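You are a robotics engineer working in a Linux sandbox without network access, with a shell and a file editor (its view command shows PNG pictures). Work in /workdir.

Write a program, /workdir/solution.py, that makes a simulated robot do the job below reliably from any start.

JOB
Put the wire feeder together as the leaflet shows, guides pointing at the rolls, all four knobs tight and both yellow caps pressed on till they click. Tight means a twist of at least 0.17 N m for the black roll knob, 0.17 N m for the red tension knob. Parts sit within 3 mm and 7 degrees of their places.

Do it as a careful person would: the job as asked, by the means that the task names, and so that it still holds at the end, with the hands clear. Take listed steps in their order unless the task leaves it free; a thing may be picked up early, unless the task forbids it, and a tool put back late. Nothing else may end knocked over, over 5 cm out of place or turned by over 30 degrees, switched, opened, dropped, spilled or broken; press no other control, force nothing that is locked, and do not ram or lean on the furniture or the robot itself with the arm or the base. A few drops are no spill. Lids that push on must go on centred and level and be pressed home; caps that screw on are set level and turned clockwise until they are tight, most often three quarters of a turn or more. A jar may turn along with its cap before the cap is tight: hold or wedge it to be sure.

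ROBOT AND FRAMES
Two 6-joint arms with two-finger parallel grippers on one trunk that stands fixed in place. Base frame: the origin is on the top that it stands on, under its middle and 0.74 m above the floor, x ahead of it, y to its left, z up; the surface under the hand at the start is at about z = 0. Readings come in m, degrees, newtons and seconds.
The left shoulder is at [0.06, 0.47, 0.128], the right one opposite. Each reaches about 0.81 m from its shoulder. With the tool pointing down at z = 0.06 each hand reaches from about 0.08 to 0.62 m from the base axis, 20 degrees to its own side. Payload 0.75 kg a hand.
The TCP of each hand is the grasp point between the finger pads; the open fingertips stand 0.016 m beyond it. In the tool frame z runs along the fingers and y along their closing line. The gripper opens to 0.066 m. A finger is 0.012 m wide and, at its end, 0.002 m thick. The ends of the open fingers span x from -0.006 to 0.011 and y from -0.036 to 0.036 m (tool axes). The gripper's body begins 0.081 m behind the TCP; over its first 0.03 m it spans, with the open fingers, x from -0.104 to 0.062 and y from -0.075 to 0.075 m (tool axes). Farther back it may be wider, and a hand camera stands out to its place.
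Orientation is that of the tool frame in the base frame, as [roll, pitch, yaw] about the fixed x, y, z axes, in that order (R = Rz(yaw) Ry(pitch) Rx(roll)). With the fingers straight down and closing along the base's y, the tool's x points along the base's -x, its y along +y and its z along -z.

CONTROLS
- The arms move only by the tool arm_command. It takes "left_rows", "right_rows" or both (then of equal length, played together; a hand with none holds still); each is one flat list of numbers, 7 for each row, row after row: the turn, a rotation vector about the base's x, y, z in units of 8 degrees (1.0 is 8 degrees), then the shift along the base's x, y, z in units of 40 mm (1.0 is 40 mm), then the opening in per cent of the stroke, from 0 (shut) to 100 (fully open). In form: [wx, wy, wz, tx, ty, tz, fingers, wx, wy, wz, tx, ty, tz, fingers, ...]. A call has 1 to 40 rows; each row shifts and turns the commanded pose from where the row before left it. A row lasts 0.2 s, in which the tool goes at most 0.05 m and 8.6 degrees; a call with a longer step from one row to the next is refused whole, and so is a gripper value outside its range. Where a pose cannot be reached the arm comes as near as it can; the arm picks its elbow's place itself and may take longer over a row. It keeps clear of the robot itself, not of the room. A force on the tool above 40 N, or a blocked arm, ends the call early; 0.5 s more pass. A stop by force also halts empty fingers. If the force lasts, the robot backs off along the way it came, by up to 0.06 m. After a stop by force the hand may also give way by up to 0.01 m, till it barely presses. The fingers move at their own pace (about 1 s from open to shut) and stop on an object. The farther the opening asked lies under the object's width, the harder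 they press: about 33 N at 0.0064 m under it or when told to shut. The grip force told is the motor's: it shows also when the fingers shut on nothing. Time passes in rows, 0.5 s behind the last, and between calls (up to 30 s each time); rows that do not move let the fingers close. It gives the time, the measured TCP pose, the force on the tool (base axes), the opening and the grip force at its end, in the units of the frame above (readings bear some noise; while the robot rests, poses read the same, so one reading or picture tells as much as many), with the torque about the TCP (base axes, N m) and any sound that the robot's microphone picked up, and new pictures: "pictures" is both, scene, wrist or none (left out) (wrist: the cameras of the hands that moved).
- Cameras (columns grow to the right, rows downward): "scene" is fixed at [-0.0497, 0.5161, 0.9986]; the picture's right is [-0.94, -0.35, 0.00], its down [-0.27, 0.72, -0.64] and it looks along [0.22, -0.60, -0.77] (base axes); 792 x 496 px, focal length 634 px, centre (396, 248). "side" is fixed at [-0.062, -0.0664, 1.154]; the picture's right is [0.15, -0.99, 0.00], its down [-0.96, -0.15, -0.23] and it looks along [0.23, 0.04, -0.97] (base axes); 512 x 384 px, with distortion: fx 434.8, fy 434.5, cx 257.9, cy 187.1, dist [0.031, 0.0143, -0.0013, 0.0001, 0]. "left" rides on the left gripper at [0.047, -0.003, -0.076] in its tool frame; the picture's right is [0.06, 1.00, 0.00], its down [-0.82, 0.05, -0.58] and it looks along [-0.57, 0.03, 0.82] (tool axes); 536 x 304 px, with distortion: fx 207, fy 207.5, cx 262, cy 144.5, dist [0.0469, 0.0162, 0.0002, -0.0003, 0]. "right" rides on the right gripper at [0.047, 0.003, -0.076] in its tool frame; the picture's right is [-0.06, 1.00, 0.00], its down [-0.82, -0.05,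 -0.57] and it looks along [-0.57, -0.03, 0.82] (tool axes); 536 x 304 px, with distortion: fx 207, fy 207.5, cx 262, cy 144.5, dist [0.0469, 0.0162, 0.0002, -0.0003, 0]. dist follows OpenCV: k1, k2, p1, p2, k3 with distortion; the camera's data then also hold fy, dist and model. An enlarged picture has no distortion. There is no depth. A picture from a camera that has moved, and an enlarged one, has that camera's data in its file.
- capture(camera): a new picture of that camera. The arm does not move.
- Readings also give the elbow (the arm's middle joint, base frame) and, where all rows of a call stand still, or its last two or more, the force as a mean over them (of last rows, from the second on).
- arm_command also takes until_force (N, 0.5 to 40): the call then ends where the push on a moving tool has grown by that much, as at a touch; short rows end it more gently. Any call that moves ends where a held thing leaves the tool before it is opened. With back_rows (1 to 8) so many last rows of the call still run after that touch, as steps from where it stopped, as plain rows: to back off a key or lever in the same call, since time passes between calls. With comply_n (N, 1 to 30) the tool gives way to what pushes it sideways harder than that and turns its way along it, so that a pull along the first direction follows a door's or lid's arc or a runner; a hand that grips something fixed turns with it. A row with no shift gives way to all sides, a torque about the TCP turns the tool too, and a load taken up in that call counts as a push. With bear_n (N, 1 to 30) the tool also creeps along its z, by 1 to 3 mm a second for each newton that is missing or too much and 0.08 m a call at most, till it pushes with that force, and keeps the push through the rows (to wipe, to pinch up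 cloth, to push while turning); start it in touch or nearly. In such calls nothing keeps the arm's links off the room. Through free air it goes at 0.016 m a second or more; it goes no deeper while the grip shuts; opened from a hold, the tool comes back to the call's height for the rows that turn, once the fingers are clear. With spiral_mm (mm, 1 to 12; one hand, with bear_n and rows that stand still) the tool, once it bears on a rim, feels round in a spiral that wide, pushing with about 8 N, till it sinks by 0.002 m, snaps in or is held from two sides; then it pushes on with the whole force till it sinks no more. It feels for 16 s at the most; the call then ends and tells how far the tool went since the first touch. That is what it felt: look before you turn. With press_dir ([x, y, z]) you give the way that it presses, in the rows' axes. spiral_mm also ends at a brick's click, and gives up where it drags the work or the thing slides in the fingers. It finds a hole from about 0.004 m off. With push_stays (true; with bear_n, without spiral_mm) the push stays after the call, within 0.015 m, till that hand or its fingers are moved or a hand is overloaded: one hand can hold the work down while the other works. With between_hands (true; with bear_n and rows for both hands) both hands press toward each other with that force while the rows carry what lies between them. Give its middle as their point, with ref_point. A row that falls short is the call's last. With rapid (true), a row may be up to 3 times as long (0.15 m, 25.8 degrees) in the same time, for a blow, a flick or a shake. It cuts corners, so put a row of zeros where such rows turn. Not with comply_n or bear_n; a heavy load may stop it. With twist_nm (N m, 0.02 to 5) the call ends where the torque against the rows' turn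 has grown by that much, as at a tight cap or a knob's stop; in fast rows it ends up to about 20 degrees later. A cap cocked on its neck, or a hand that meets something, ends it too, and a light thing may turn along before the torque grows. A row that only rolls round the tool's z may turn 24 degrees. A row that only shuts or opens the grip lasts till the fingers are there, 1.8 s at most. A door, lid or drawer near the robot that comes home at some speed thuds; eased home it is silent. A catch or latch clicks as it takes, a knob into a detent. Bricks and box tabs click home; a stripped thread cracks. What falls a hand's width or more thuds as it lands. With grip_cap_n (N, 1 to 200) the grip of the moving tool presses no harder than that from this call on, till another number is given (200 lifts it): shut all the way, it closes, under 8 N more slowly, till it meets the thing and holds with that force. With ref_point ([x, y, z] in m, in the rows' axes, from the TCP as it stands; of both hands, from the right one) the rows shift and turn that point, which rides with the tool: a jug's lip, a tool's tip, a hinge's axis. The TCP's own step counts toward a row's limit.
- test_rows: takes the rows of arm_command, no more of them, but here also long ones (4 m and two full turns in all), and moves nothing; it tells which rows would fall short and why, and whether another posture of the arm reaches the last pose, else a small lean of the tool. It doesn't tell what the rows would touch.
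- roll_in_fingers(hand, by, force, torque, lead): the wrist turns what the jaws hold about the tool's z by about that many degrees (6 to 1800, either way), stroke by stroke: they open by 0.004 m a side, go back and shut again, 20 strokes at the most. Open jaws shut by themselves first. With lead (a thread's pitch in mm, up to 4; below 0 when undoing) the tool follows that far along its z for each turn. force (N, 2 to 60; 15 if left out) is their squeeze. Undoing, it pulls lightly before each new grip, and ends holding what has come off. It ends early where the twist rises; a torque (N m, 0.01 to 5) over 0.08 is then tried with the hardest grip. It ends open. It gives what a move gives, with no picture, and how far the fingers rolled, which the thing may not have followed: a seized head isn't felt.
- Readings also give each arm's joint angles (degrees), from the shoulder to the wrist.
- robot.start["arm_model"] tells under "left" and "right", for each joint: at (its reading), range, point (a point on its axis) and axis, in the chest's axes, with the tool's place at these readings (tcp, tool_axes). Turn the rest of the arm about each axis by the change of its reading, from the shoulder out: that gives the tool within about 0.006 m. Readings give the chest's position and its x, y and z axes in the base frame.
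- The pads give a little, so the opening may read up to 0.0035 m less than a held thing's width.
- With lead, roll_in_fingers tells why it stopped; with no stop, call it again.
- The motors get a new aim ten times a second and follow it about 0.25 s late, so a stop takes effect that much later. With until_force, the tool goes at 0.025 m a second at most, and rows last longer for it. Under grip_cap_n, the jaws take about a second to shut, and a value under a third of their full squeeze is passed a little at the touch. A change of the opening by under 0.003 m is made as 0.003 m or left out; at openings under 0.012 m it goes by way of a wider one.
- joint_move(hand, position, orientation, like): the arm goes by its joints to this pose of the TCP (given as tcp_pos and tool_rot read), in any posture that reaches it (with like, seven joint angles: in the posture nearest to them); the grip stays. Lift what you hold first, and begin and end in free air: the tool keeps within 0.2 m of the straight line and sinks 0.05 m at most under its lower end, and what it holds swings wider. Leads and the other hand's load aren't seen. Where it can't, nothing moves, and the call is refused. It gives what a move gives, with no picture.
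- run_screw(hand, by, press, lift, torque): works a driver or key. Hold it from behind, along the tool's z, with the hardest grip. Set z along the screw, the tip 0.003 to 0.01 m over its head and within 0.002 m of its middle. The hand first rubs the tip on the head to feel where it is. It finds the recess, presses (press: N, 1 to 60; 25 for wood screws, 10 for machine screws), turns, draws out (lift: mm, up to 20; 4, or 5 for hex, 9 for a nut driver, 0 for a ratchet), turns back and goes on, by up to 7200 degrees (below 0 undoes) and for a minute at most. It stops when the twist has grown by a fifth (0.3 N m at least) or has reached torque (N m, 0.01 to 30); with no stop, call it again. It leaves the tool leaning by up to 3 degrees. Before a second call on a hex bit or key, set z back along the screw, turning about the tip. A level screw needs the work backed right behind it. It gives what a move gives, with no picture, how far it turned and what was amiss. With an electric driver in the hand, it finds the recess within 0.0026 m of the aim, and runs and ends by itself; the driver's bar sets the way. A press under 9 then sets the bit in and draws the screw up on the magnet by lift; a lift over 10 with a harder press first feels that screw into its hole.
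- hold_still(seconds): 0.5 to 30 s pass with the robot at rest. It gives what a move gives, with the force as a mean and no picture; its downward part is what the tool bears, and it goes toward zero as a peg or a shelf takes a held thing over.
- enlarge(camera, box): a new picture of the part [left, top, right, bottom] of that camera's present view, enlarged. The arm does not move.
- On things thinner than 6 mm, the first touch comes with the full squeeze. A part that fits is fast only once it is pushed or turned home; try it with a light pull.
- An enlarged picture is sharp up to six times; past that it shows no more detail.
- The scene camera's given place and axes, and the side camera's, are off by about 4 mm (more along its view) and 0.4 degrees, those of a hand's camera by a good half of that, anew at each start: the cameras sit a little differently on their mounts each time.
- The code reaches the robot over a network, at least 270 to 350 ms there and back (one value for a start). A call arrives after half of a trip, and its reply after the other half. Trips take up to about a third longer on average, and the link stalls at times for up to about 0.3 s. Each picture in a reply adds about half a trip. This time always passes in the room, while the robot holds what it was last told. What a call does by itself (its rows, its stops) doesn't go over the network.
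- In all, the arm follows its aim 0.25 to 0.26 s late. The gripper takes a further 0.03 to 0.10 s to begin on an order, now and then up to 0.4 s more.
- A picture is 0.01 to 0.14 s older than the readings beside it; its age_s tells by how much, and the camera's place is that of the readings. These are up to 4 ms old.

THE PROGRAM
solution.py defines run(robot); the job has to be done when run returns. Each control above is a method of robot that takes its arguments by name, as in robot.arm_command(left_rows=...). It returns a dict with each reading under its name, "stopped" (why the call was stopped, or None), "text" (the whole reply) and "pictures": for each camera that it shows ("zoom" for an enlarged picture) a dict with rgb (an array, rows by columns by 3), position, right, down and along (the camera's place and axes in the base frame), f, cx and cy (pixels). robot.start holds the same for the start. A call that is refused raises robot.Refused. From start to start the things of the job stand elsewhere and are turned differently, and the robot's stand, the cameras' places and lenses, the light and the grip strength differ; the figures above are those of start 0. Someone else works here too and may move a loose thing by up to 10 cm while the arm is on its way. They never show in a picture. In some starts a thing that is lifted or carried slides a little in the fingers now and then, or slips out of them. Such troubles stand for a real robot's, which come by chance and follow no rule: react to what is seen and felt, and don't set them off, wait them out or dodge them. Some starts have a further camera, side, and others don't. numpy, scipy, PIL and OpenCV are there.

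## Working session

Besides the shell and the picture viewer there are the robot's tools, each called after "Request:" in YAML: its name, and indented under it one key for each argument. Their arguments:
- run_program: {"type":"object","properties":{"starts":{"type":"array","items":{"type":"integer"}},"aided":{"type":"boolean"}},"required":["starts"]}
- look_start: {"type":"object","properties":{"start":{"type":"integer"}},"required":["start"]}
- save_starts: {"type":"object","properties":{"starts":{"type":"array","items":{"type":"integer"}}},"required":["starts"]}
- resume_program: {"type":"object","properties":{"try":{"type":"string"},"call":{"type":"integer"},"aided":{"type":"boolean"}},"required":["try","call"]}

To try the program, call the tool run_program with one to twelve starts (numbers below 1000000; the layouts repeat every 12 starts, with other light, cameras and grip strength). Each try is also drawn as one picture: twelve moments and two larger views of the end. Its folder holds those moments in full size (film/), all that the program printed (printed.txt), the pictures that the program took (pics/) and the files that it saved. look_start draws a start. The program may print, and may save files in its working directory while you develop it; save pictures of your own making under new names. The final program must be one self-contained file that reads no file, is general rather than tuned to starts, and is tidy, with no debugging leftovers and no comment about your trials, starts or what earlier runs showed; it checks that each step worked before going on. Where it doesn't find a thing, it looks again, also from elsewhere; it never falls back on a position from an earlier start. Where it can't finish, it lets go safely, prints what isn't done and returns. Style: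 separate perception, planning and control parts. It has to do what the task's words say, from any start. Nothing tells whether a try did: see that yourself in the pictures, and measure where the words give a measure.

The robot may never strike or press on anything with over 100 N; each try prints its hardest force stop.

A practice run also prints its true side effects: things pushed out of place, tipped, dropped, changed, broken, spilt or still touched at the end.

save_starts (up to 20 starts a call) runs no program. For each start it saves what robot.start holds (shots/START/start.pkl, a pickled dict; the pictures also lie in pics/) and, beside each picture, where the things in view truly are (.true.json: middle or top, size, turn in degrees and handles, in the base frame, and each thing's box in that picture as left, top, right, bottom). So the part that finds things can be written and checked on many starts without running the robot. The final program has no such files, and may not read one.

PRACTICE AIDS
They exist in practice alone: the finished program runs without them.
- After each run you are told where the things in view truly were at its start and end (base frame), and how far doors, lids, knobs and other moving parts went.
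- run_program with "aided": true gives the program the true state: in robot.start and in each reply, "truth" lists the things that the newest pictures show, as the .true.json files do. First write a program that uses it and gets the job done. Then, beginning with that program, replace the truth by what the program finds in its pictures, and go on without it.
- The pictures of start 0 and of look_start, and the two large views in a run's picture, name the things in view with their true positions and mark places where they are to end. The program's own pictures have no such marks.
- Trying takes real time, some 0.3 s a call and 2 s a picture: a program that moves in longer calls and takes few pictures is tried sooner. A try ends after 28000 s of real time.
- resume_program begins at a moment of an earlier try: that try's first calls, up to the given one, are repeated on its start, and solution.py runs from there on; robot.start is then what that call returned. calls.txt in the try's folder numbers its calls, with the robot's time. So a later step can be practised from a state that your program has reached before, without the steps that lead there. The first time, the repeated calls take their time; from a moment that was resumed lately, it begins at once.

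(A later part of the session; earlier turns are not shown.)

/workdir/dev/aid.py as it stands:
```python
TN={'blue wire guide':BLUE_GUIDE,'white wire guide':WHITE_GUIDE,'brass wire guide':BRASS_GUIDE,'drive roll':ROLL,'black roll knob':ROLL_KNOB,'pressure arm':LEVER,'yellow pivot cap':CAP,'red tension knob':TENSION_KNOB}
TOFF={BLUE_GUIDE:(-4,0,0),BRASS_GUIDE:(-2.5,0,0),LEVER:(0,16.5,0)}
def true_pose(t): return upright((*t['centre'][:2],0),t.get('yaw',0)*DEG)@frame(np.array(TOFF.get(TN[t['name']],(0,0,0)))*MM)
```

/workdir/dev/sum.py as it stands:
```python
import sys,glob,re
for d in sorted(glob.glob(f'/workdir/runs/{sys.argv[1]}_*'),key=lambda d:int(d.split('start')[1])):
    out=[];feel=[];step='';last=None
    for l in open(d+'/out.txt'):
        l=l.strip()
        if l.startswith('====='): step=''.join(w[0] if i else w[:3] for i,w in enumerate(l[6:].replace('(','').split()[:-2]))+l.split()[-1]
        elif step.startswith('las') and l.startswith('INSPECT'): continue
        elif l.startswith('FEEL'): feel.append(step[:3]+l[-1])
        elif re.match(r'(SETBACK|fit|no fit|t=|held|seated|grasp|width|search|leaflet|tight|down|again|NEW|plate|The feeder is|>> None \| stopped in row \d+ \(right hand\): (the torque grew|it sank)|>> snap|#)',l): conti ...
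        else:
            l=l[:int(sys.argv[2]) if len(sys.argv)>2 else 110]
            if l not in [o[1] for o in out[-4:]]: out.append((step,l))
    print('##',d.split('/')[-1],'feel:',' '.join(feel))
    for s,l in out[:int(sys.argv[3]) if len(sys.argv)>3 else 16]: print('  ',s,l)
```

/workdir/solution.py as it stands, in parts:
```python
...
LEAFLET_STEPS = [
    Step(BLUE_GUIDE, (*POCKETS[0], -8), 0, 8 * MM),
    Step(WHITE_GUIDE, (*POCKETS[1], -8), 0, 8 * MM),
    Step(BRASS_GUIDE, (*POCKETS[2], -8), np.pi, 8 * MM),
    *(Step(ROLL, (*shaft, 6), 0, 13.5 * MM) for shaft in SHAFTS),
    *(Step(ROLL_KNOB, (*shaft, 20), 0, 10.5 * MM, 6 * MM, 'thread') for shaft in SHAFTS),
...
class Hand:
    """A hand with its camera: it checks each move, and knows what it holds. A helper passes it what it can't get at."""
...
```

View /workdir/tmp/m131.png

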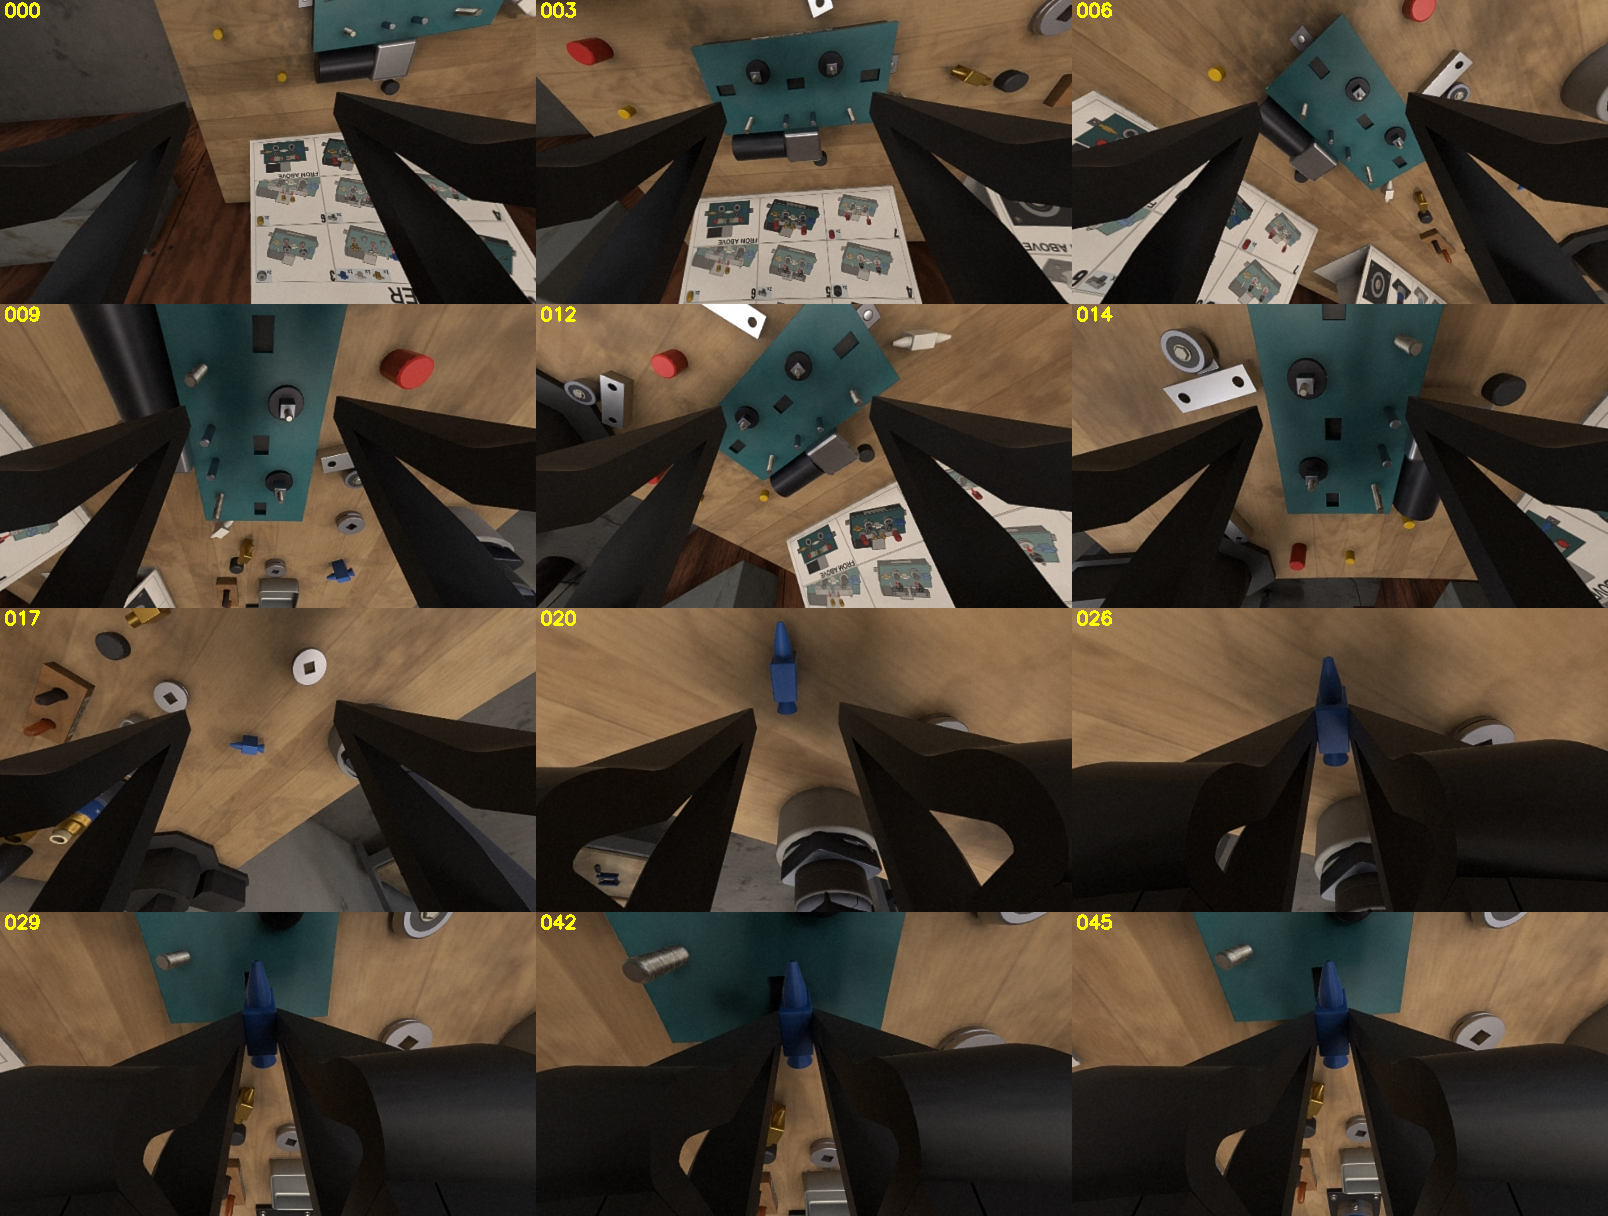

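View /workdir/tmp/m130.png

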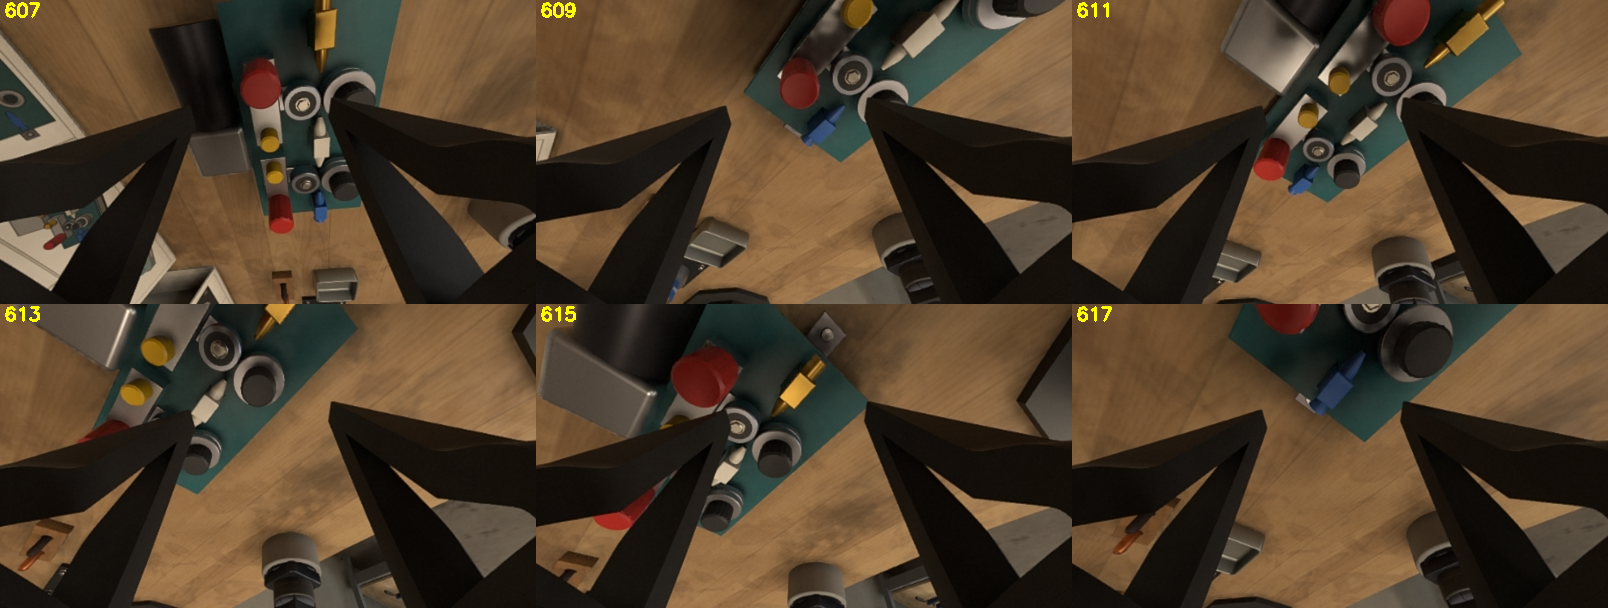

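```bash
cd /workdir; cat src/40_calibration.py; cat src/30_fit.py | sed -n 60,223p
```

```text
# =============================================================================
# Perception: where the hand truly is
# =============================================================================

class Calibration:
    """Learns from pictures of the plate and the fingers how an arm differs from its readings.

    A Kalman filter over the joints' offsets, their sag, the camera's mount, the plate's place
    and a small rest error of the tool that holds only near the posture where it was seen.
    """

    OFFSETS, SAG, MOUNT, PLATE, REST = slice(0, 6), slice(6, 8), slice(8, 14), slice(14, 20), slice(20, 26)
    SPREAD = np.r_[np.array([0.7, 0.7, 0.7, 2.5, 2.5, 2.5]) * DEG, [0.15 * DEG] * 2,
                   [0.3 * DEG] * 3, [2.5 * MM] * 3,
                   [0.02 * DEG] * 2, 1.5 * DEG, [10 * MM] * 2, 0.3 * MM,
                   [0.12 * DEG] * 3, [0.4 * MM] * 3]

    def __init__(self, chain, mount):
        self.chain, self.stated_mount = chain, mount
        self.begin(frame(-Z))

    def begin(self, plate):
        """Starts to learn afresh, from a rough pose of the plate."""
        self.first_plate = plate
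        self.state = np.zeros(len(self.SPREAD))
        self.covariance = np.diag(self.SPREAD ** 2)
        self.last_angles = self.chain.rest

    def _nearness(self, angles):
        return np.exp(-np.linalg.norm((angles - self.last_angles) * (2, 2, 2, 2, 2, 1)))

    def tool(self, angles, state=None):
        """The tool's true pose at these readings of the joints."""
        state = self.state if state is None else state
        pose, points, _ = self.chain.place(angles)
        true = angles + state[self.OFFSETS]
        true[1:3] += state[self.SAG] * np.linalg.norm(pose[:2, 3] - points[1:3, :2], axis=1) / 0.3
        return nudged(self.chain.pose(true), self._nearness(angles) * state[self.REST])

    def mount(self, state=None):
        return nudged(self.stated_mount, (self.state if state is None else state)[self.MOUNT])

    def plate(self, state=None):
        return nudged(self.first_plate, (self.state if state is None else state)[self.PLATE])

    def angles_for(self, pose, guess):
        """The readings at which the tool truly has this pose, or None where there are none near the guess."""
        angles, miss = self.chain.solve(pose, guess)
        for _ in range(3):
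            if miss > 0.02:
                return None
            angles, miss = self.chain.solve(pose @ inverse(self.tool(angles)) @ self.chain.pose(angles), angles)
        return angles if miss < 1e-4 else None

    def _observe(self, view, solid, seen_at, screens, least_support):
        """Fits a solid whose pose in the camera's frame is seen_at(state), and learns from the fit."""
        expected = seen_at(self.state)
        slopes = np.column_stack([step_between(expected, seen_at(self.state + 1e-5 * change))
                                  for change in np.eye(len(self.state))]) / 1e-5
        noise = scatter(0.03, 0.1)
        doubt = slopes @ self.covariance @ slopes.T + noise
        guesses = 40 if doubt[:3, :3].trace() > (1.5 * DEG) ** 2 else 1
        fit = locate(view, solid, expected, 2 * doubt, screens, guesses)
        if fit.support < least_support or fit.count < 40:
            print('   no fit', round(fit.support, 2), fit.count)  #D
            return False
        information = 0.3 * fit.information
        weight = np.linalg.solve(np.eye(6) + information @ doubt, information)
        miss = step_between(expected, fit.pose)
        print('   fit', round(fit.support, 2), fit.count, 'chi2', round(miss @ weight @ miss, 1), miss[:3] / DEG, miss[3:] / MM)  #D
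        if miss @ weight @ miss > 60:
            return False
        gain = self.covariance @ slopes.T @ weight
        self.state = self.state + gain @ miss
        self.covariance = self.covariance - gain @ slopes @ self.covariance
        return True

    def see_fingers(self, view, opening):
        return self._observe(view, finger_shapes(opening), lambda state: inverse(self.mount(state)), (), 0.6)

    def see_plate(self, view, angles, screens, least_support):
        keep = np.ones(len(self.state))
        keep[self.REST] = self._nearness(angles)
        self.state, self.last_angles = self.state * keep, angles
        self.covariance = self.covariance * np.outer(keep, keep) + np.diag((1 - keep ** 2) * self.SPREAD ** 2)

        def seen_at(state):
            return inverse(self.tool(angles, state) @ self.mount(state)) @ self.plate(state)
        return self._observe(view, PLATE, seen_at, screens, least_support)
        inside[inside] = self.free[row, column]
        return inside

    @cached_property
    def edge_maps(self):
        """How clear an edge there is at each pixel (0 to 255), for each of eight directions of its normal."""
        by_column = cv2.Sobel(self.image, cv2.CV_32F, 1, 0, scale=0.25)
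        by_row = cv2.Sobel(self.image, cv2.CV_32F, 0, 1, scale=0.25)
        cc, cr, rr = ((a * b).sum(axis=2) for a, b in ((by_column, by_column), (by_column, by_row), (by_row, by_row)))
        floor = cc + rr + (6.0 + 0.1 * self.image.mean(axis=2)) ** 2
        maps = []
        for angle in np.arange(8) * np.pi / 8:
            c, s = float(np.cos(angle)), float(np.sin(angle))
            clear = ((c * c * cc + 2 * c * s * cr + s * s * rr) / floor) ** 3 * self.free
            maps.append(np.uint8(255 * cv2.GaussianBlur(clear, (0, 0), 1.0)))
        return np.array(maps)

    def sample(self, pixels):
        pixels = pixels.astype(np.float32)
        return cv2.remap(self.image, pixels[..., 0], pixels[..., 1], cv2.INTER_LINEAR, borderMode=cv2.BORDER_REPLICATE)


@dataclass
class Fit:
    """A shape's pose in a camera's frame, with how firmly the picture fixes it."""
    pose: np.ndarray
    information: np.ndarray
    support: float
    count: int


class EdgeSet:
    """The visible edge points of a solid at a pose in a view's camera frame."""

    def __init__(self, view, solid, pose, screens=()):
        points, directions, outline = solid.edges_from(inverse(pose)[:3, 3])
        in_camera = carry(pose, points)
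        seen = view.shows(view.pixels(in_camera)) & (in_camera[:, 2] > 0.02)
        for other, other_pose, margin in screens:
            back = inverse(other_pose)
            seen[seen] = ~other.hides(back[:3, 3], carry(back, in_camera[seen]), margin)
        self.view, self.points, self.directions, self.outline = view, points[seen], directions[seen], outline[seen]

    def __len__(self):
        return len(self.points)

    def project(self, pose):
        """Pixel places of the points, and the edges' normals in the picture."""
        pixels = self.view.pixels(carry(pose, self.points))
        along = unit(self.view.pixels(carry(pose, self.points + 1e-4 * self.directions)) - pixels)
        return pixels, along[:, ::-1] * (1, -1)

    def slopes(self, pose, pixels, normals):
        """How each point moves along its normal (pixels) with a small step of the pose."""
        in_camera = carry(pose, self.points)
        by_shift = np.stack([((self.view.pixels(in_camera + 1e-5 * axis) - pixels) * normals).sum(axis=1)
                             for axis in (X, Y, Z)], axis=1) / 1e-5
        return np.c_[np.cross(in_camera - pose[:3, 3], by_shift), by_shift]

    def candidates(self, pixels, normals, reach):
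        """Colour edges found along each normal: their offsets (pixels) and strengths (0 to 1)."""
        offsets = np.arange(-reach - 1.5, reach + 1.6, 0.5)
        line = pixels[:, None] + offsets[:, None] * normals[:, None]
        aside = (normals[:, ::-1] * (1, -1))[:, None]
        colour = sum(self.view.sample(line + k * aside) for k in (-1.2, 0, 1.2)) / 3
        jump = np.linalg.norm(colour[:, 3:] - colour[:, :-3], axis=2)
        level = colour[:, 2:-3].mean(axis=2)
        before, peak, after = jump[:, :-2], jump[:, 1:-1], jump[:, 2:]
        places = offsets[2:-3] + 0.25 + 0.25 * np.clip((before - after) / np.minimum(before - 2 * peak + after, -1e-6), -1, 1)
        contrast = (peak / (4.0 + 0.07 * level)) ** 2
        return places, np.where((peak > before) & (peak >= after), contrast / (1 + contrast), 0.0) ** 2


def slide_onto_edges(view, solid, pose, reach, screens=()):
    """Tries all shifts of the solid's edges across the picture: gives the best one (pixels) and its score."""
    edges = EdgeSet(view, solid, pose, screens)
    if len(edges) < 10:
        return np.zeros(2), 0.0
    pixels, normals = edges.project(pose)
    bins = np.round(np.arctan2(normals[:, 1], normals[:, 0]) * 8 / np.pi).astype(int) % 8
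    reach, stride = int(reach), 1 + len(edges) // 200
    votes = np.zeros((2 * reach + 1, 2 * reach + 1), np.int32)
    for (column, row), direction in zip(np.round(pixels[::stride]).astype(int) - reach, bins[::stride]):
        patch = view.edge_maps[direction, max(row, 0):row + 2 * reach + 1, max(column, 0):column + 2 * reach + 1]
        top, left = max(-row, 0), max(-column, 0)
        votes[top:top + patch.shape[0], left:left + patch.shape[1]] += patch
    row, column = np.unravel_index(votes.argmax(), votes.shape)
    return np.array([column, row]) - reach, votes.max() / 255 / len(bins[::stride])


def match_edges(places, strengths, expected, spread):
    """Softly pairs edge points with the candidates near them: gives offsets to go, and weights."""
    misses = places - expected[:, None]
    odds = strengths * np.exp(-0.5 * (misses / spread) ** 2)
    total = odds.sum(axis=1) + 1e-9
    return (odds * misses).sum(axis=1) / total, total / (total + 0.15)


def refine_pose(view, solid, pose, covariance, reach=5.0, screens=(), prior=None):
    """Moves a solid (pose in the camera's frame) until its edges lie on the picture's edges.

    The covariance is that of a step (see `nudged`) away from the prior pose; reach is how
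    many pixels the edges may be off at first.
    """
    prior = pose if prior is None else prior
    stiffness = np.linalg.inv(covariance)
    for reach, spreads in ((reach, np.geomspace(reach / 2, 1.0, 5)), (3.0, (1.0, 0.8, 0.7, 0.6))):
        edges = EdgeSet(view, solid, pose, screens)
        if len(edges) < 10:
            return Fit(pose, np.zeros((6, 6)), 0.0, len(edges))
        pixels, normals = edges.project(pose)
        places, strengths = edges.candidates(pixels, normals, reach)
        slopes = edges.slopes(pose, pixels, normals)
        from_prior, step = step_between(prior, pose), np.zeros(6)
        for spread in np.repeat(spreads, 2):
            misses, weights = match_edges(places, strengths, slopes @ step, spread)
            pull = slopes.T * (weights / (1.5 * spread) ** 2)
            information = pull @ slopes
            step += np.linalg.solve(information + stiffness, pull @ misses - stiffness @ (from_prior + step))
        pose = nudged(pose, step)
    near = strengths * np.exp(-0.5 * ((places - (slopes @ step)[:, None]) / 0.8) ** 2)
    return Fit(pose, information, float(near.max(axis=1).mean()), len(edges))


def locate(view, solid, pose, covariance, screens=(), guesses=1):
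    """Finds a solid near an expected pose: slides several guesses onto the edges and refines the best."""
    edges = EdgeSet(view, solid, pose, screens)
    if len(edges) < 10:
        return Fit(pose, np.zeros((6, 6)), 0.0, len(edges))
    middle = edges.points.mean(axis=0, keepdims=True)
    pixel = view.pixels(carry(pose, middle))[0]
    moves = np.column_stack([view.pixels(carry(nudged(pose, 1e-5 * step), middle))[0] - pixel for step in np.eye(6)]) / 1e-5
    in_pixels = moves @ covariance @ moves.T + 0.25 * np.eye(2)
    step_per_pixel = covariance @ moves.T @ np.linalg.inv(in_pixels)
    reach = np.clip(3 * np.sqrt(in_pixels.diagonal().max()), 3, 70)
    steps = np.random.default_rng(0).normal(size=(guesses, 6)) @ np.linalg.cholesky(covariance).T
    steps[0] = 0
    slid = []
    for step in steps:
        step = step - step_per_pixel @ moves @ step
        shift, score = slide_onto_edges(view, solid, nudged(pose, step), reach, screens)
        slid.append((score, nudged(pose, step + step_per_pixel @ shift)))
    slid.sort(key=lambda entry: -entry[0])
    starts = [start for _, start in slid[:1 + guesses // 10]] + [pose]
    fits = [refine_pose(view, solid, start, covariance, 6.0, screens, pose) for start in starts]
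    return max(fits, key=lambda fit: fit.support * min(1.0, fit.count / (0.7 * len(edges))))


def in_axes(covariance, rotation):
    """The covariance of a step, for a step whose two vectors are multiplied by the rotation."""
    both = np.kron(np.eye(2), rotation)
    return both @ covariance @ both.T


def about_point(covariance, lever):
    """The covariance of a step, taken about a point that lies a lever away from its own."""
    move = np.eye(6)
    move[3:, :3] = np.cross(np.eye(3), lever).T
    return move @ covariance @ move.T


def scatter(degrees, millimetres):
    """A step's covariance from its standard deviations."""
    return np.diag(np.r_[np.broadcast_to(degrees, 3) * DEG, np.broadcast_to(millimetres, 3) * MM] ** 2)
```

```bash
cd /workdir; cat > dev/short.py <<'EOF'
# ---- practice only: gives up early
_persist=Hand.persist
def _short(self,name,action,*a,tries=8): return _persist(self,name,action,*a,tries=min(tries,2 if name is LEAFLET_STEPS[0] else 8))
Hand.persist=_short
EOF
python3 dev/build.py dev dev/short.py; python3 -m py_compile solution.py; cat src/60_arm.py
```

```text
# =============================================================================
# Control: the arm
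# =============================================================================

class Setback(Exception):
    """A move didn't work out; the step is taken up again after a fresh look."""


class Arm:
    """Moves one arm and its fingers, and keeps its latest readings.

    Every move counts from where the arm is measured to be, which takes out its sag. A joint trails
    its command by its SLACK, so one that changes direction is given that much ahead.
    """

    ROW_TURN, ROW_ROLL, ROW_SHIFT = 8 * DEG, 23 * DEG, 40 * MM
    SLACK = np.array([0.12, 0.58, 0.45, 0.12, 0.2, 0.2]) * DEG
    STIFFNESS = 2.3 / MM
    STILL = np.zeros(6)

    def __init__(self, robot, side):
        self.robot, self.side = robot, side
        self.chain = Chain(robot.start, side)
        self.aperture = 100.0
        self.commanded_axis = None
        self.sounds = []
        self._take(robot.start)

    def _take(self, reply):
        self.reply = reply
        pose = frame(self.reading('tcp_pos'), Rotation.from_euler('xyz', self.reading('tool_rot') * DEG).as_matrix())
        self.angles = self.chain.solve(pose, self.chain.angles(self.reading('joint angles')))[0]
        self.opening = float(self.reading('grip_width'))
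        self.load, self.twist = self.reading('ft_force')[2], self.reading('ft_torque')[2]
        shortfall = reply.get(f'{self.side} hand out of reach, approached as far as the arm can', '')
        self.stopped = reply['stopped'] or (shortfall if 'would meet' in shortfall else None)
        if self.commanded_axis is None or self.stopped:
            self.commanded_axis, self.trailing = pose[:3, 2], np.zeros(6)
        if reply.get('heard'):
            self.sounds.append(str(reply['heard']))
        if reply.get('heard') or self.stopped: print('   >>', reply.get('heard'), '|', self.stopped)  #D

    def reading(self, name):
        return np.array(self.reply[f'{self.side}_{name}'], float)

    def picture(self):
        return self.robot.capture(camera=self.side)['pictures'][self.side]

    def send(self, steps, **options):
        """Plays steps of the tool (rotation vector and shift), one to a row; gives why it stopped, if it did."""
        steps = np.reshape(steps, (-1, 6))
        rows = np.c_[steps[:, :3] / self.ROW_TURN, steps[:, 3:] / self.ROW_SHIFT, np.full(len(steps), self.aperture)]
        try:
            reply = self.robot.arm_command(**{f'{self.side}_rows': rows.ravel().tolist()}, **options)
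        except self.robot.Refused as refusal:
            self.commanded_axis = self.chain.pose(self.angles)[:3, 2]
            raise Setback(f'a move was refused: {refusal}') from refusal
        for step in steps:
            self.commanded_axis = turn(step[:3]) @ self.commanded_axis
        self._take(reply)
        return self.stopped

    def follow(self, path, pace=1.0, **options):
        """Goes through a list of postures; gives why it stopped, if it did."""
        steps = []
        for start, end in zip([self.angles, *path], path):
            lead = np.clip(self.trailing + self.SLACK * (end - start) / (0.6 * DEG), -self.SLACK, self.SLACK) - self.trailing
            self.trailing += lead
            count, excess = 1, np.inf
            while excess > 1:
                poses = [self.chain.pose(angles) for angles in np.linspace(start, end, count + 1)]
                leg = np.array([step_between(*pair) for pair in zip(poses, poses[1:])])
                excess = max(np.linalg.norm(leg[:, :3], axis=1).max() / self.ROW_TURN,
                             np.linalg.norm(leg[:, 3:], axis=1).max() / (pace * self.ROW_SHIFT))
                count = max(count + 1, int(count * excess))
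            steps += [step_between(poses[0], self.chain.pose(start + lead)), *leg]
        steps.append(self.STILL)
        return next(filter(None, (self.send(steps[i:i + 40], **options) for i in range(0, len(steps), 40))), None)

    def roll(self, angle, sink=0.0, **options):
        """Turns the tool about its own axis, clockwise as seen from behind; gives why it stopped, if it did."""
        count = int(abs(angle) / self.ROW_ROLL) + 1
        return self.send([np.r_[self.commanded_axis * angle, -sink * Z] / count] * count, **options)

    def bear(self, force, rows, steps=(), **options):
        """Sinks for so many rows, until the tool bears down with this force, and keeps that up through the steps."""
        return self.send([self.STILL] * rows + list(steps), bear_n=force, press_dir=[0.0, 0.0, -1.0], **options)

    def set_opening(self, opening):
        """The opening that the fingers take during the next move."""
        self.aperture = float(np.clip(100 * opening / FULL_OPENING, 0, 100))

    def open(self, opening):
        """Opens the fingers; from a hold it first takes its push off them."""
        if self.aperture == 0:
            if self.load > 6:
                self.send([np.r_[0, 0, 0, (self.load - 3) / self.STIFFNESS * Z] / 2] * 2)
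            self.trailing = np.zeros(6)
        self.set_opening(opening)
        self.send([self.STILL])

    def shut(self, force=200):
        self.set_opening(0)
        self.send([self.STILL] * 2, grip_cap_n=force)

    def grips(self, width):
        return abs(self.opening + MM - width) < 4 * MM
```

Request:
run_program:
  starts: [131,138]
  aided: true

```text
start 131: the program ran to its end; ended at 439 s after 134 calls; force stops 0; side effects: none; picture: runs/024_start131/film.png
truly, at the start (base frame, m): blue wire guide middle [0.127, 0.114, 0.015], turned 32.0 degrees; white wire guide middle [0.324, -0.017, 0.015], turned -129.0 degrees; brass wire guide middle [0.291, 0.051, 0.015], turned -115.0 degrees; drive roll middle [0.135, -0.014, 0.007], turned -123.0 degrees; pressure arm middle [0.159, -0.126, 0.012], turned -163.0 degrees; drive roll middle [0.24, 0.123, 0.007], turned -112.0 degrees; pressure arm middle [0.11, -0.345, 0.012], turned -71.0 degrees; black roll knob middle [0.424, -0.144, 0.009], turned 161.0 degrees; red tension knob middle [0.15, -0.237, 0.016], turned -164.0 degrees; yellow pivot cap middle [0.381, -0.339, 0.008], turned 122.0 degrees; black roll knob middle [0.311, 0.112, 0.009], turned -95.0 degrees; red tension knob middle [0.214, -0.42, 0.016], turned 122.0 degrees; yellow pivot cap middle [0.301, -0.439, 0.008], turned -50.0 degrees; brass retaining cap middle [0.31, 0.49, 0.016], turned -90.0 degrees; copper nozzle middle [0.22, 0.49, 0.023], turned -90.0 degrees; leaflet middle [0.559, 0.34, 0.133], turned -90.0 degrees
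truly, at the end (base frame, m): blue wire guide middle [0.453, -0.406, 0.015], turned -122.0 degrees; white wire guide middle [0.324, -0.017, 0.015], turned -129.0 degrees; brass wire guide middle [0.291, 0.051, 0.015], turned -115.0 degrees; drive roll middle [0.135, -0.014, 0.007], turned -123.0 degrees; pressure arm middle [0.159, -0.126, 0.012], turned -163.0 degrees; drive roll middle [0.24, 0.123, 0.007], turned -112.0 degrees; pressure arm middle [0.11, -0.345, 0.012], turned -71.0 degrees; black roll knob middle [0.424, -0.144, 0.009], turned 161.0 degrees; red tension knob middle [0.15, -0.237, 0.016], turned -164.0 degrees; yellow pivot cap middle [0.381, -0.339, 0.008], turned 122.0 degrees; black roll knob middle [0.311, 0.112, 0.009], turned -95.0 degrees; red tension knob middle [0.214, -0.42, 0.016], turned 122.0 degrees; yellow pivot cap middle [0.301, -0.439, 0.008], turned -50.0 degrees; brass retaining cap middle [0.31, 0.49, 0.016], turned -90.0 degrees; copper nozzle middle [0.22, 0.49, 0.023], turned -90.0 degrees; new electrode middle [0.335, 0.25, 0.022], turned -90.0 degrees
real time 522 cpu 22 calls 135

start 138: the program ran to its end; ended at 1200 s after 613 calls; force stops 1, the hardest at 40 N; side effects: none; picture: runs/024_start138/film.png
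truly, at the start (base frame, m): blue wire guide middle [0.097, 0.046, 0.015], turned -63.0 degrees; white wire guide middle [0.302, -0.039, 0.015], turned -152.0 degrees; brass wire guide middle [0.403, -0.025, 0.015], turned -63.0 degrees; drive roll middle [0.216, 0.126, 0.007], turned -82.0 degrees; pressure arm middle [0.125, -0.235, 0.012], turned 173.0 degrees; drive roll middle [0.281, 0.125, 0.007], turned -60.0 degrees; pressure arm middle [0.023, -0.323, 0.012], turned -37.0 degrees; black roll knob middle [0.326, 0.022, 0.009], turned -124.0 degrees; red tension knob middle [0.369, -0.368, 0.016], turned -34.0 degrees; yellow pivot cap middle [0.253, -0.483, 0.008], turned 53.0 degrees; black roll knob middle [0.394, 0.118, 0.009], turned -75.0 degrees; red tension knob middle [0.268, -0.426, 0.016], turned -30.0 degrees; yellow pivot cap middle [0.295, -0.376, 0.008], turned -135.0 degrees; brass retaining cap middle [0.31, 0.49, 0.016], turned -90.0 degrees; leaflet middle [0.559, 0.34, 0.133], turned -90.0 degrees; copper nozzle middle [0.22, 0.49, 0.023], turned -90.0 degrees
truly, at the end (base frame, m): blue wire guide middle [0.27, -0.08, 0.042], turned -89.0 degrees; white wire guide middle [0.27, -0.17, 0.042], turned -90.0 degrees; brass wire guide middle [0.27, -0.261, 0.042], turned 90.0 degrees; drive roll middle [0.25, -0.125, 0.048], turned -90.0 degrees; pressure arm middle [0.3, -0.125, 0.047], turned -90.0 degrees; drive roll middle [0.25, -0.215, 0.048], turned 90.0 degrees; pressure arm middle [0.299, -0.216, 0.047], turned -90.0 degrees; black roll knob middle [0.25, -0.125, 0.064], turned -169.0 degrees; red tension knob middle [0.316, -0.099, 0.069], turned 12.0 degrees; yellow pivot cap middle [0.316, -0.151, 0.061], turned 113.0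 degrees; black roll knob middle [0.25, -0.215, 0.064], turned 169.0 degrees; red tension knob middle [0.316, -0.241, 0.069], turned -14.0 degrees; yellow pivot cap middle [0.316, -0.189, 0.061], turned -91.0 degrees; brass retaining cap middle [0.31, 0.49, 0.016], turned -90.0 degrees; copper nozzle middle [0.22, 0.49, 0.023], turned -90.0 degrees; new electrode middle [0.335, 0.25, 0.022], turned -90.0 degrees
real time 1359 cpu 80 calls 614
```

```bash
cd /workdir; cp tmp/solution_023.py solution.py; head -110 runs/024_start131/out.txt | cut -c1-170; echo; python3 dev/sum.py 024 140 20; cat dev/data.py dev/util.py; ls dev
```

```text
  plate [ 272.  -159.9   35. ] -88.97766385459536
   fit 0.63 136 chi2 7.1 [ 0.1 -0.5  0.6] [ 1.4 -3.1  2.7]
   fit 0.68 931 chi2 5.0 [ 1.7  1.6 -1.7] [ -9.2  -6.4 -13.9]
   fit 0.61 136 chi2 3.0 [-0.2 -0.3  0.3] [ 0.4 -0.3  1. ]
   fit 0.73 751 chi2 10.8 [-0.4  0.4  0.4] [-3.   1.4 -2.3]
   no fit 0.57 136
   fit 0.76 706 chi2 11.2 [-0.3  0.   0. ] [-0.9 -1.2 -1.8]
   fit 0.63 136 chi2 0.6 [-0.1 -0.2  0.1] [ 0.  0. -0.]
   fit 0.71 644 chi2 17.8 [-0.2 -0.2 -0.2] [ 0.9 -1.8 -1.7]
   no fit 0.57 136
   fit 0.72 681 chi2 22.1 [-0.6 -0.1 -0. ] [-1.5 -0.9 -1.2]
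   fit 0.68 933 chi2 1.5 [-0.1 -0.2 -0.2] [ 0.  -0.3  0. ]
   fit 0.73 751 chi2 2.5 [0.1 0.1 0.3] [-0.3 -0.2 -0.4]
   fit 0.75 712 chi2 16.7 [-0.2  0.   0. ] [-0.4 -1.1 -1.4]
   fit 0.71 652 chi2 7.7 [-0.  -0.1 -0.2] [ 1.1 -0.6 -0.6]
   fit 0.72 680 chi2 13.9 [-0.4 -0.2 -0.1] [-1.  -0.6 -0.9]
   no fit 0.71 334
   leaflet [ 613.6 -212.6    0. ] -87.90617059165662 1.4171881363275822
   leaflet [547.5 336.4   0. ] -88.74535624210392 0.5576682726467532
   NEW red tension knob 0.4 1.0 0.86 0.79 [ 222.  -428.4   16. ] 0
   NEW yellow cap 0.43 1.0 0.85 0.74 [ 309.5 -444.7    8. ] 0
   NEW black roll knob 0.41 1.0 0.76 0.78 [304.5 106.8   9. ] 0
   NEW brass guide 0.37 1.0 0.82 0.65 [286.7  44.7  14.9] 0
   NEW white guide 0.42 0.77 0.81 0.68 [321.  -20.9  14.9] 0
   NEW yellow cap 0.33 1.0 0.93 0.64 [ 385.9 -342.3    8. ] 0
   NEW drive roll 0.37 1.0 0.96 0.77 [130.8 -22.2   6.8] 0
   NEW drive roll 0.44 1.0 0.96 0.77 [233.  118.5   6.8] 0
   NEW red tension knob 0.23 1.0 0.86 0.83 [ 151.7 -246.9   16. ] 0
   again white guide 0.29 1.0 0.85 0.68 [ 0.4 -1.6  0. ]
   NEW pressure arm 0.38 0.97 0.99 0.8 [ 113.1 -357.2   11.5] 0
   NEW black roll knob 0.35 0.83 0.72 0.78 [ 423.8 -147.2    9. ] 0
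   again black roll knob 0.26 0.9 0.8 0.74 [0.4 0.9 0. ]
   NEW pressure arm 0.22 1.0 0.96 0.74 [ 157.5 -135.    11.5] 0
  search ['blue guide']
   no fit 0.0 0
   again black roll knob 0.3 1.0 0.79 0.77 [12.1  7.4  0. ]
   again brass guide 0.27 0.27 0.69 0.49 [ 7.6 -2.2  0. ]
   again drive roll 0.28 1.0 0.92 0.87 [12.7  5.8  0. ]
   NEW blue guide 0.3 1.0 0.78 0.81 [131.7 111.5  14.9] 0
===== blue guide (inlet side) call 13
   no fit 0.0 0
   again blue guide 0.14 1.0 0.84 0.73 [0.3 3.7 0. ]
  grasp [127.5 112.2  29. ] lean 0 q [  83.3   52.    35.2    2.    92.6 -132.5] open 38.0 cost 0.65
   t=43.8 miss [-0.8  0.3  0.3] [ 0.3 -1.9 -1.1] F [ 0.7 -0.4  2.1]
   t=46.1 miss [ 0.1 -0.3 -0.1] [ 0.4 -0.6 -1.7] F [-1.4 -9.6 -0.2]
   width 12.9 33.5
   t=49.6 miss [-1.1  0.1 -0.1] [-0.2 -0.9 -5.5] F [ 1.3 12.7 -0.2]
   no fit 0.0 0
   held 0.72 159 [-0.2 -2.3 -1. ] [-1.7 -2.6  1. ]
   no fit 0.19 110
   held 0.58 157 [ 0.5 -0.3  0.1] [-0.2 -0.2  0.1]
   t=57.6 miss [-0.1  0.1  0. ] [ 0.4 -1.1  0.8] F [3.4 5.7 0.6]
   t=59.6 miss [ 0.6 -0.   0.1] [ 0.1 -0.5  4.3] F [-0.9  1.4  2.3]
   t=61.0 miss [-0.3  0.  -0.2] [-0.5 -1.5 -2.8] F [-1.2 -2.   0.6]
   t=61.0 off seat [-0.5 -1.6  8.2] tilt 0.3 F [-1.2 -2.   0.6]
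   t=63.3 off seat [0.4 0.4 7.7] tilt 0.3 F [-1.5 -1.7  3.6]
   t=65.5 off seat [0.4 0.5 7.7] tilt 0.3 F [-0.2 -1.   7.2]
   t=65.5 off seat [0.4 0.5 7.7] tilt 0.3 F [-0.2 -1.   7.2]
   FEEL 0
   t=65.5 off seat [0.4 0.5 7.7] tilt 0.3 F [-0.2 -1.   7.2]
   >> None | stopped in row 2 (right hand): it sank and bears again, or is held from two sides; the commanded pose is now the measured one
   t=82.1 off seat [ 6.2 -1.8 -0.4] tilt 0.8 F [ 0.4 -1.7  0.6]
   FEEL 1
   t=82.1 off seat [ 6.2 -1.8 -0.4] tilt 0.8 F [ 0.4 -1.7  0.6]
   t=99.7 off seat [ 6.8 -3.  -0.4] tilt 2.3 F [4.7 7.8 6.8]
   FEEL 2
   t=99.7 off seat [ 6.8 -3.  -0.4] tilt 2.3 F [4.7 7.8 6.8]
   t=103.8 off seat [ 6.4 -3.1 -0.4] tilt 2.5 F [3.4 5.  6.8]
   no fit 0.17 123
   held 0.59 156 [-0.2  0.3  0. ] [ 0.4  0.1 -0.6]
   t=103.8 off seat [ 6.3 -3.4  0.2] tilt 2.1 F [3.4 5.  6.8]
   t=106.9 miss [-2.2  1.1  0.2] [ -4.8  -5.2 -13.1] F [ 0.8  0.1 -3.7]
   no fit 0.35 111
   held 0.6 158 [ 0.4 -0.6 -0. ] [-0.3 -0.2  0. ]
   t=110.9 miss [ 0.4 -0.  -0.1] [-0.3  0.2  3.7] F [1.7 1.9 0.9]
   t=113.0 miss [ 0.1  0.2 -0.1] [ 0.2 -0.9 -0.3] F [1.1 0.4 2.5]
   t=113.0 off seat [ 0.2 -0.9 10.7] tilt 0.2 F [1.1 0.4 2.5]
   t=115.4 off seat [ 0.  -1.3  7.7] tilt 0.2 F [-0.2 -0.7  2.6]
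   t=117.6 off seat [ 0.2 -0.7  7.7] tilt 0.2 F [-0.5 -1.4  7. ]
   t=117.6 off seat [ 0.2 -0.7  7.7] tilt 0.2 F [-0.5 -1.4  7. ]
   FEEL 0
   t=117.6 off seat [ 0.2 -0.7  7.7] tilt 0.2 F [-0.5 -1.4  7. ]
   >> None | stopped in row 2 (right hand): it sank and bears again, or is held from two sides; the commanded pose is now the measured one
   t=133.5 off seat [ 6.2 -2.6 -0.2] tilt 0.7 F [-0.3  0.1 -0.5]
   FEEL 1
   t=133.5 off seat [ 6.2 -2.6 -0.2] tilt 0.7 F [-0.3  0.1 -0.5]
   t=151.2 off seat [ 6.1 -3.1 -0.1] tilt 2.4 F [ 0.1 -4.3 11. ]
   FEEL 2
   t=151.2 off seat [ 6.1 -3.1 -0.1] tilt 2.4 F [ 0.1 -4.3 11. ]
   t=155.2 off seat [ 6.1 -2.9  0. ] tilt 2.3 F [ 2.8 -1.4  5.5]
   no fit 0.16 116
   held 0.59 157 [-0.4  0.1 -0. ] [ 0.   0.2 -0.1]
   t=155.2 off seat [ 6.  -2.9  0.1] tilt 2.0 F [ 2.8 -1.4  5.5]
   t=158.3 miss [-1.5  1.7  1.1] [-11.9   1.9 -10.2] F [-1.  -0.9 -3.2]
   no fit 0.21 104
   held 0.6 157 [ 0.2 -0.4 -0.1] [-0.2 -0.1  0.1]
   t=162.3 miss [ 0.1 -0.1 -0. ] [-1.3 -1.1  1.9] F [0.3 1.4 1.8]
   t=164.1 miss [ 0.1 -0.1 -0. ] [-0.8 -0.1 -0.3] F [0.2 1.6 1.5]
   t=164.1 off seat [-0.8 -0.1 10.7] tilt 0.2 F [0.2 1.6 1.5]
   t=166.6 off seat [-0.2  0.4  8. ] tilt 0.4 F [-1.3 -1.7  2.4]
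   t=168.8 off seat [-0.2  0.4  8. ] tilt 0.4 F [-0.7 -0.3  7.3]
   t=168.8 off seat [-0.2  0.4  8. ] tilt 0.4 F [-0.7 -0.3  7.3]
   FEEL 0
   t=168.8 off seat [-0.2  0.4  8. ] tilt 0.4 F [-0.7 -0.3  7.3]
   t=180.1 off seat [ 4.2 -7.5  7.8] tilt 0.3 F [4.1 4.1 8.6]
   FEEL 1
   t=180.1 off seat [ 4.2 -7.5  7.8] tilt 0.3 F [4.1 4.1 8.6]
   t=184.1 off seat [ 0.6 -9.1  7.7] tilt 0.2 F [2.5 1.5 4.1]
   t=186.4 off seat [ 0.3 -8.9  7.7] tilt 0.2 F [1.2 1.4 5.8]
   t=186.4 off seat [ 0.3 -8.9  7.7] tilt 0.2 F [1.2 1.4 5.8]

## 024_start131 feel: blu0 blu1 blu2 blu0 blu1 blu2 blu0 blu1 blu2 blu0 blu1 blu2 blu0 blu1 blu2 blu0 blu1 blu2 blu0 blu1 blu2 blu0 blu1 blu2
   blugis13 blue guide (inlet side): the part does not go down onto its seat
   blugis72 Giving up: blue guide (inlet side) went wrong too often.
   blugis72 set down at [ 452.  -411.6    0. ] 0.0
   blugis72 Not done: blue guide (inlet side), white guide (middle), brass guide (outlet side), drive roll (inlet side), drive roll (outlet side), black
## 024_start138 feel: dri0
   whigm37 ASIDE [4.5 7.8 0. ]
   whigm37 set down at [195.  20.   0.] 0.0
   driros111 set down at [195.   20.   -0.3] 0.0
   preaos344 >> None | stopped in row 1 (right hand): the force on the tool passed its limit at 40 N (the readings are from after the stop); the commande
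   preaos344 set down at [  -6.6 -250.4    0. ] 0.0
   redtkis415 COCKED
"""Labelled hand views: for each run, the views without a held part, with the true loose parts in the calibration's frame."""
from util import *
import feeder as F, os
from feeder import *
exec(open('/workdir/dev/aid.py').read())
def runs(): return [d.split('/')[-2] for d in sorted(glob.glob('/workdir/runs/*/views.pkl'))]
def views(run,held=False):
    V=pickle.load(open(f'/workdir/runs/{run}/views.pkl','rb')); L=load(run); lay=int(run.split('start')[1])%12
    true_plate=upright((.27,-.22 if lay==7 else -.17,.035),-90*DEG)
    for d in V:
        if bool(d['held'])!=held or d['call']>=len(L) or 'right' not in L[d['call']][2]['pictures']: continue
        r=L[d['call']][2]; v=View(pic(r['pictures']['right'])); v.leave_out(finger_shapes(d['opening']),d['mount']); v.pose=d['pose']
        v.marks=Colours(v).marks
        T=d['plate']@inverse(true_plate)
        c=Calibration(Chain(L[0][2],'right'),d['mount']); c.begin(d['plate']); b=Bench(c); b.leaflets=V[-1]['leaflets']; b.fitted=[LEAFLET_STEPS[i] for i in d['fitted']]
        parts=[Part(TN[t['name']],T@true_pose(t)) for t in r['truth'] if t['name'] in TN and t['centre'][2]<.03 and t.get('tilt',0)<20]
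        yield d,v,b,parts,r
import pickle, cv2, numpy as np, sys, glob
sys.path.insert(0,'/workdir')
from mont import mont
def load(run):
    return pickle.load(open(f'/workdir/runs/{run}/log.pkl','rb'))
def pic(p):
    q=dict(p); q['rgb']=cv2.imdecode(np.frombuffer(p['png'],np.uint8),1); return q
def shots(L,cams=('right','left','zoom')):
    out=[]
    for i,(n,kw,r) in enumerate(L):
        for c in r['pictures']:
            if c in cams: out.append((i,c,r))
    return out
np.set_printoptions(precision=2,suppress=True,linewidth=200)
def overlay(view,items,scale=2,crop=None,gain=1.0):
    import feeder as F
    im=np.clip(view.rgb*float(gain),0,255).astype(np.uint8)
    im=cv2.resize(im,None,fx=scale,fy=scale,interpolation=cv2.INTER_CUBIC)
    for it in items:
        solid,pose=it[:2]; col=it[2] if len(it)>2 else (255,0,255)
        e=F.EdgeSet(view,solid,pose,it[3] if len(it)>3 else ())
        if len(e)==0: continue
        px,n=e.project(pose)
        for p in (px+0.5)*scale-0.5: cv2.circle(im,(int(round(p[0]*16)),int(round(p[1]*16))),12,col,-1,cv2.LINE_AA,4)
    if crop is not None:
        l,t,r,b=[int(c*scale) for c in crop]; im=im[max(t,0):b,max(l,0):r]
    return im
aid.py
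armerr0.py
armerr1.py
build.py
cmdtrack.py
colplot.py
colstat.py
data.py
drop.py
drop2.py
e1.py
e14.py
e15.py
e16.py
e17.py
e18.py
e19.py
e2.py
e3.py
e4.py
e5.py
e6.py
ed.py
exp.py
feeder.py
fing.py
fing2.py
fric.py
hv.py
jumps.py
lag.py
lag2.py
lag3.py
layouts.py
lever1.py
lk.py
logwrap.py
map.py
mk.py
mover.py
offline.py
parts0.py
plan_test.py
plate0.py
plate1.py
plate2.py
rd.py
replay.py
scan1.py
scan2.py
seat1.py
seat2.py
seatstat.py
seg.py
shapecal.py
short.py
show.py
slide.py
slide2.py
spot1.py
spot2.py
spot3.py
stub.py
sum.py
t1.py
t10.py
t11.py
t12.py
t13.py
t14.py
t15.py
t16.py
t17.py
t18.py
t19.py
t2.py
t20.py
t21.py
t22.py
t23.py
t3.py
t4.py
t5.py
t6.py
t7.py
t8.py
t9.py
track.py
util.py
vv.py
world.py
```

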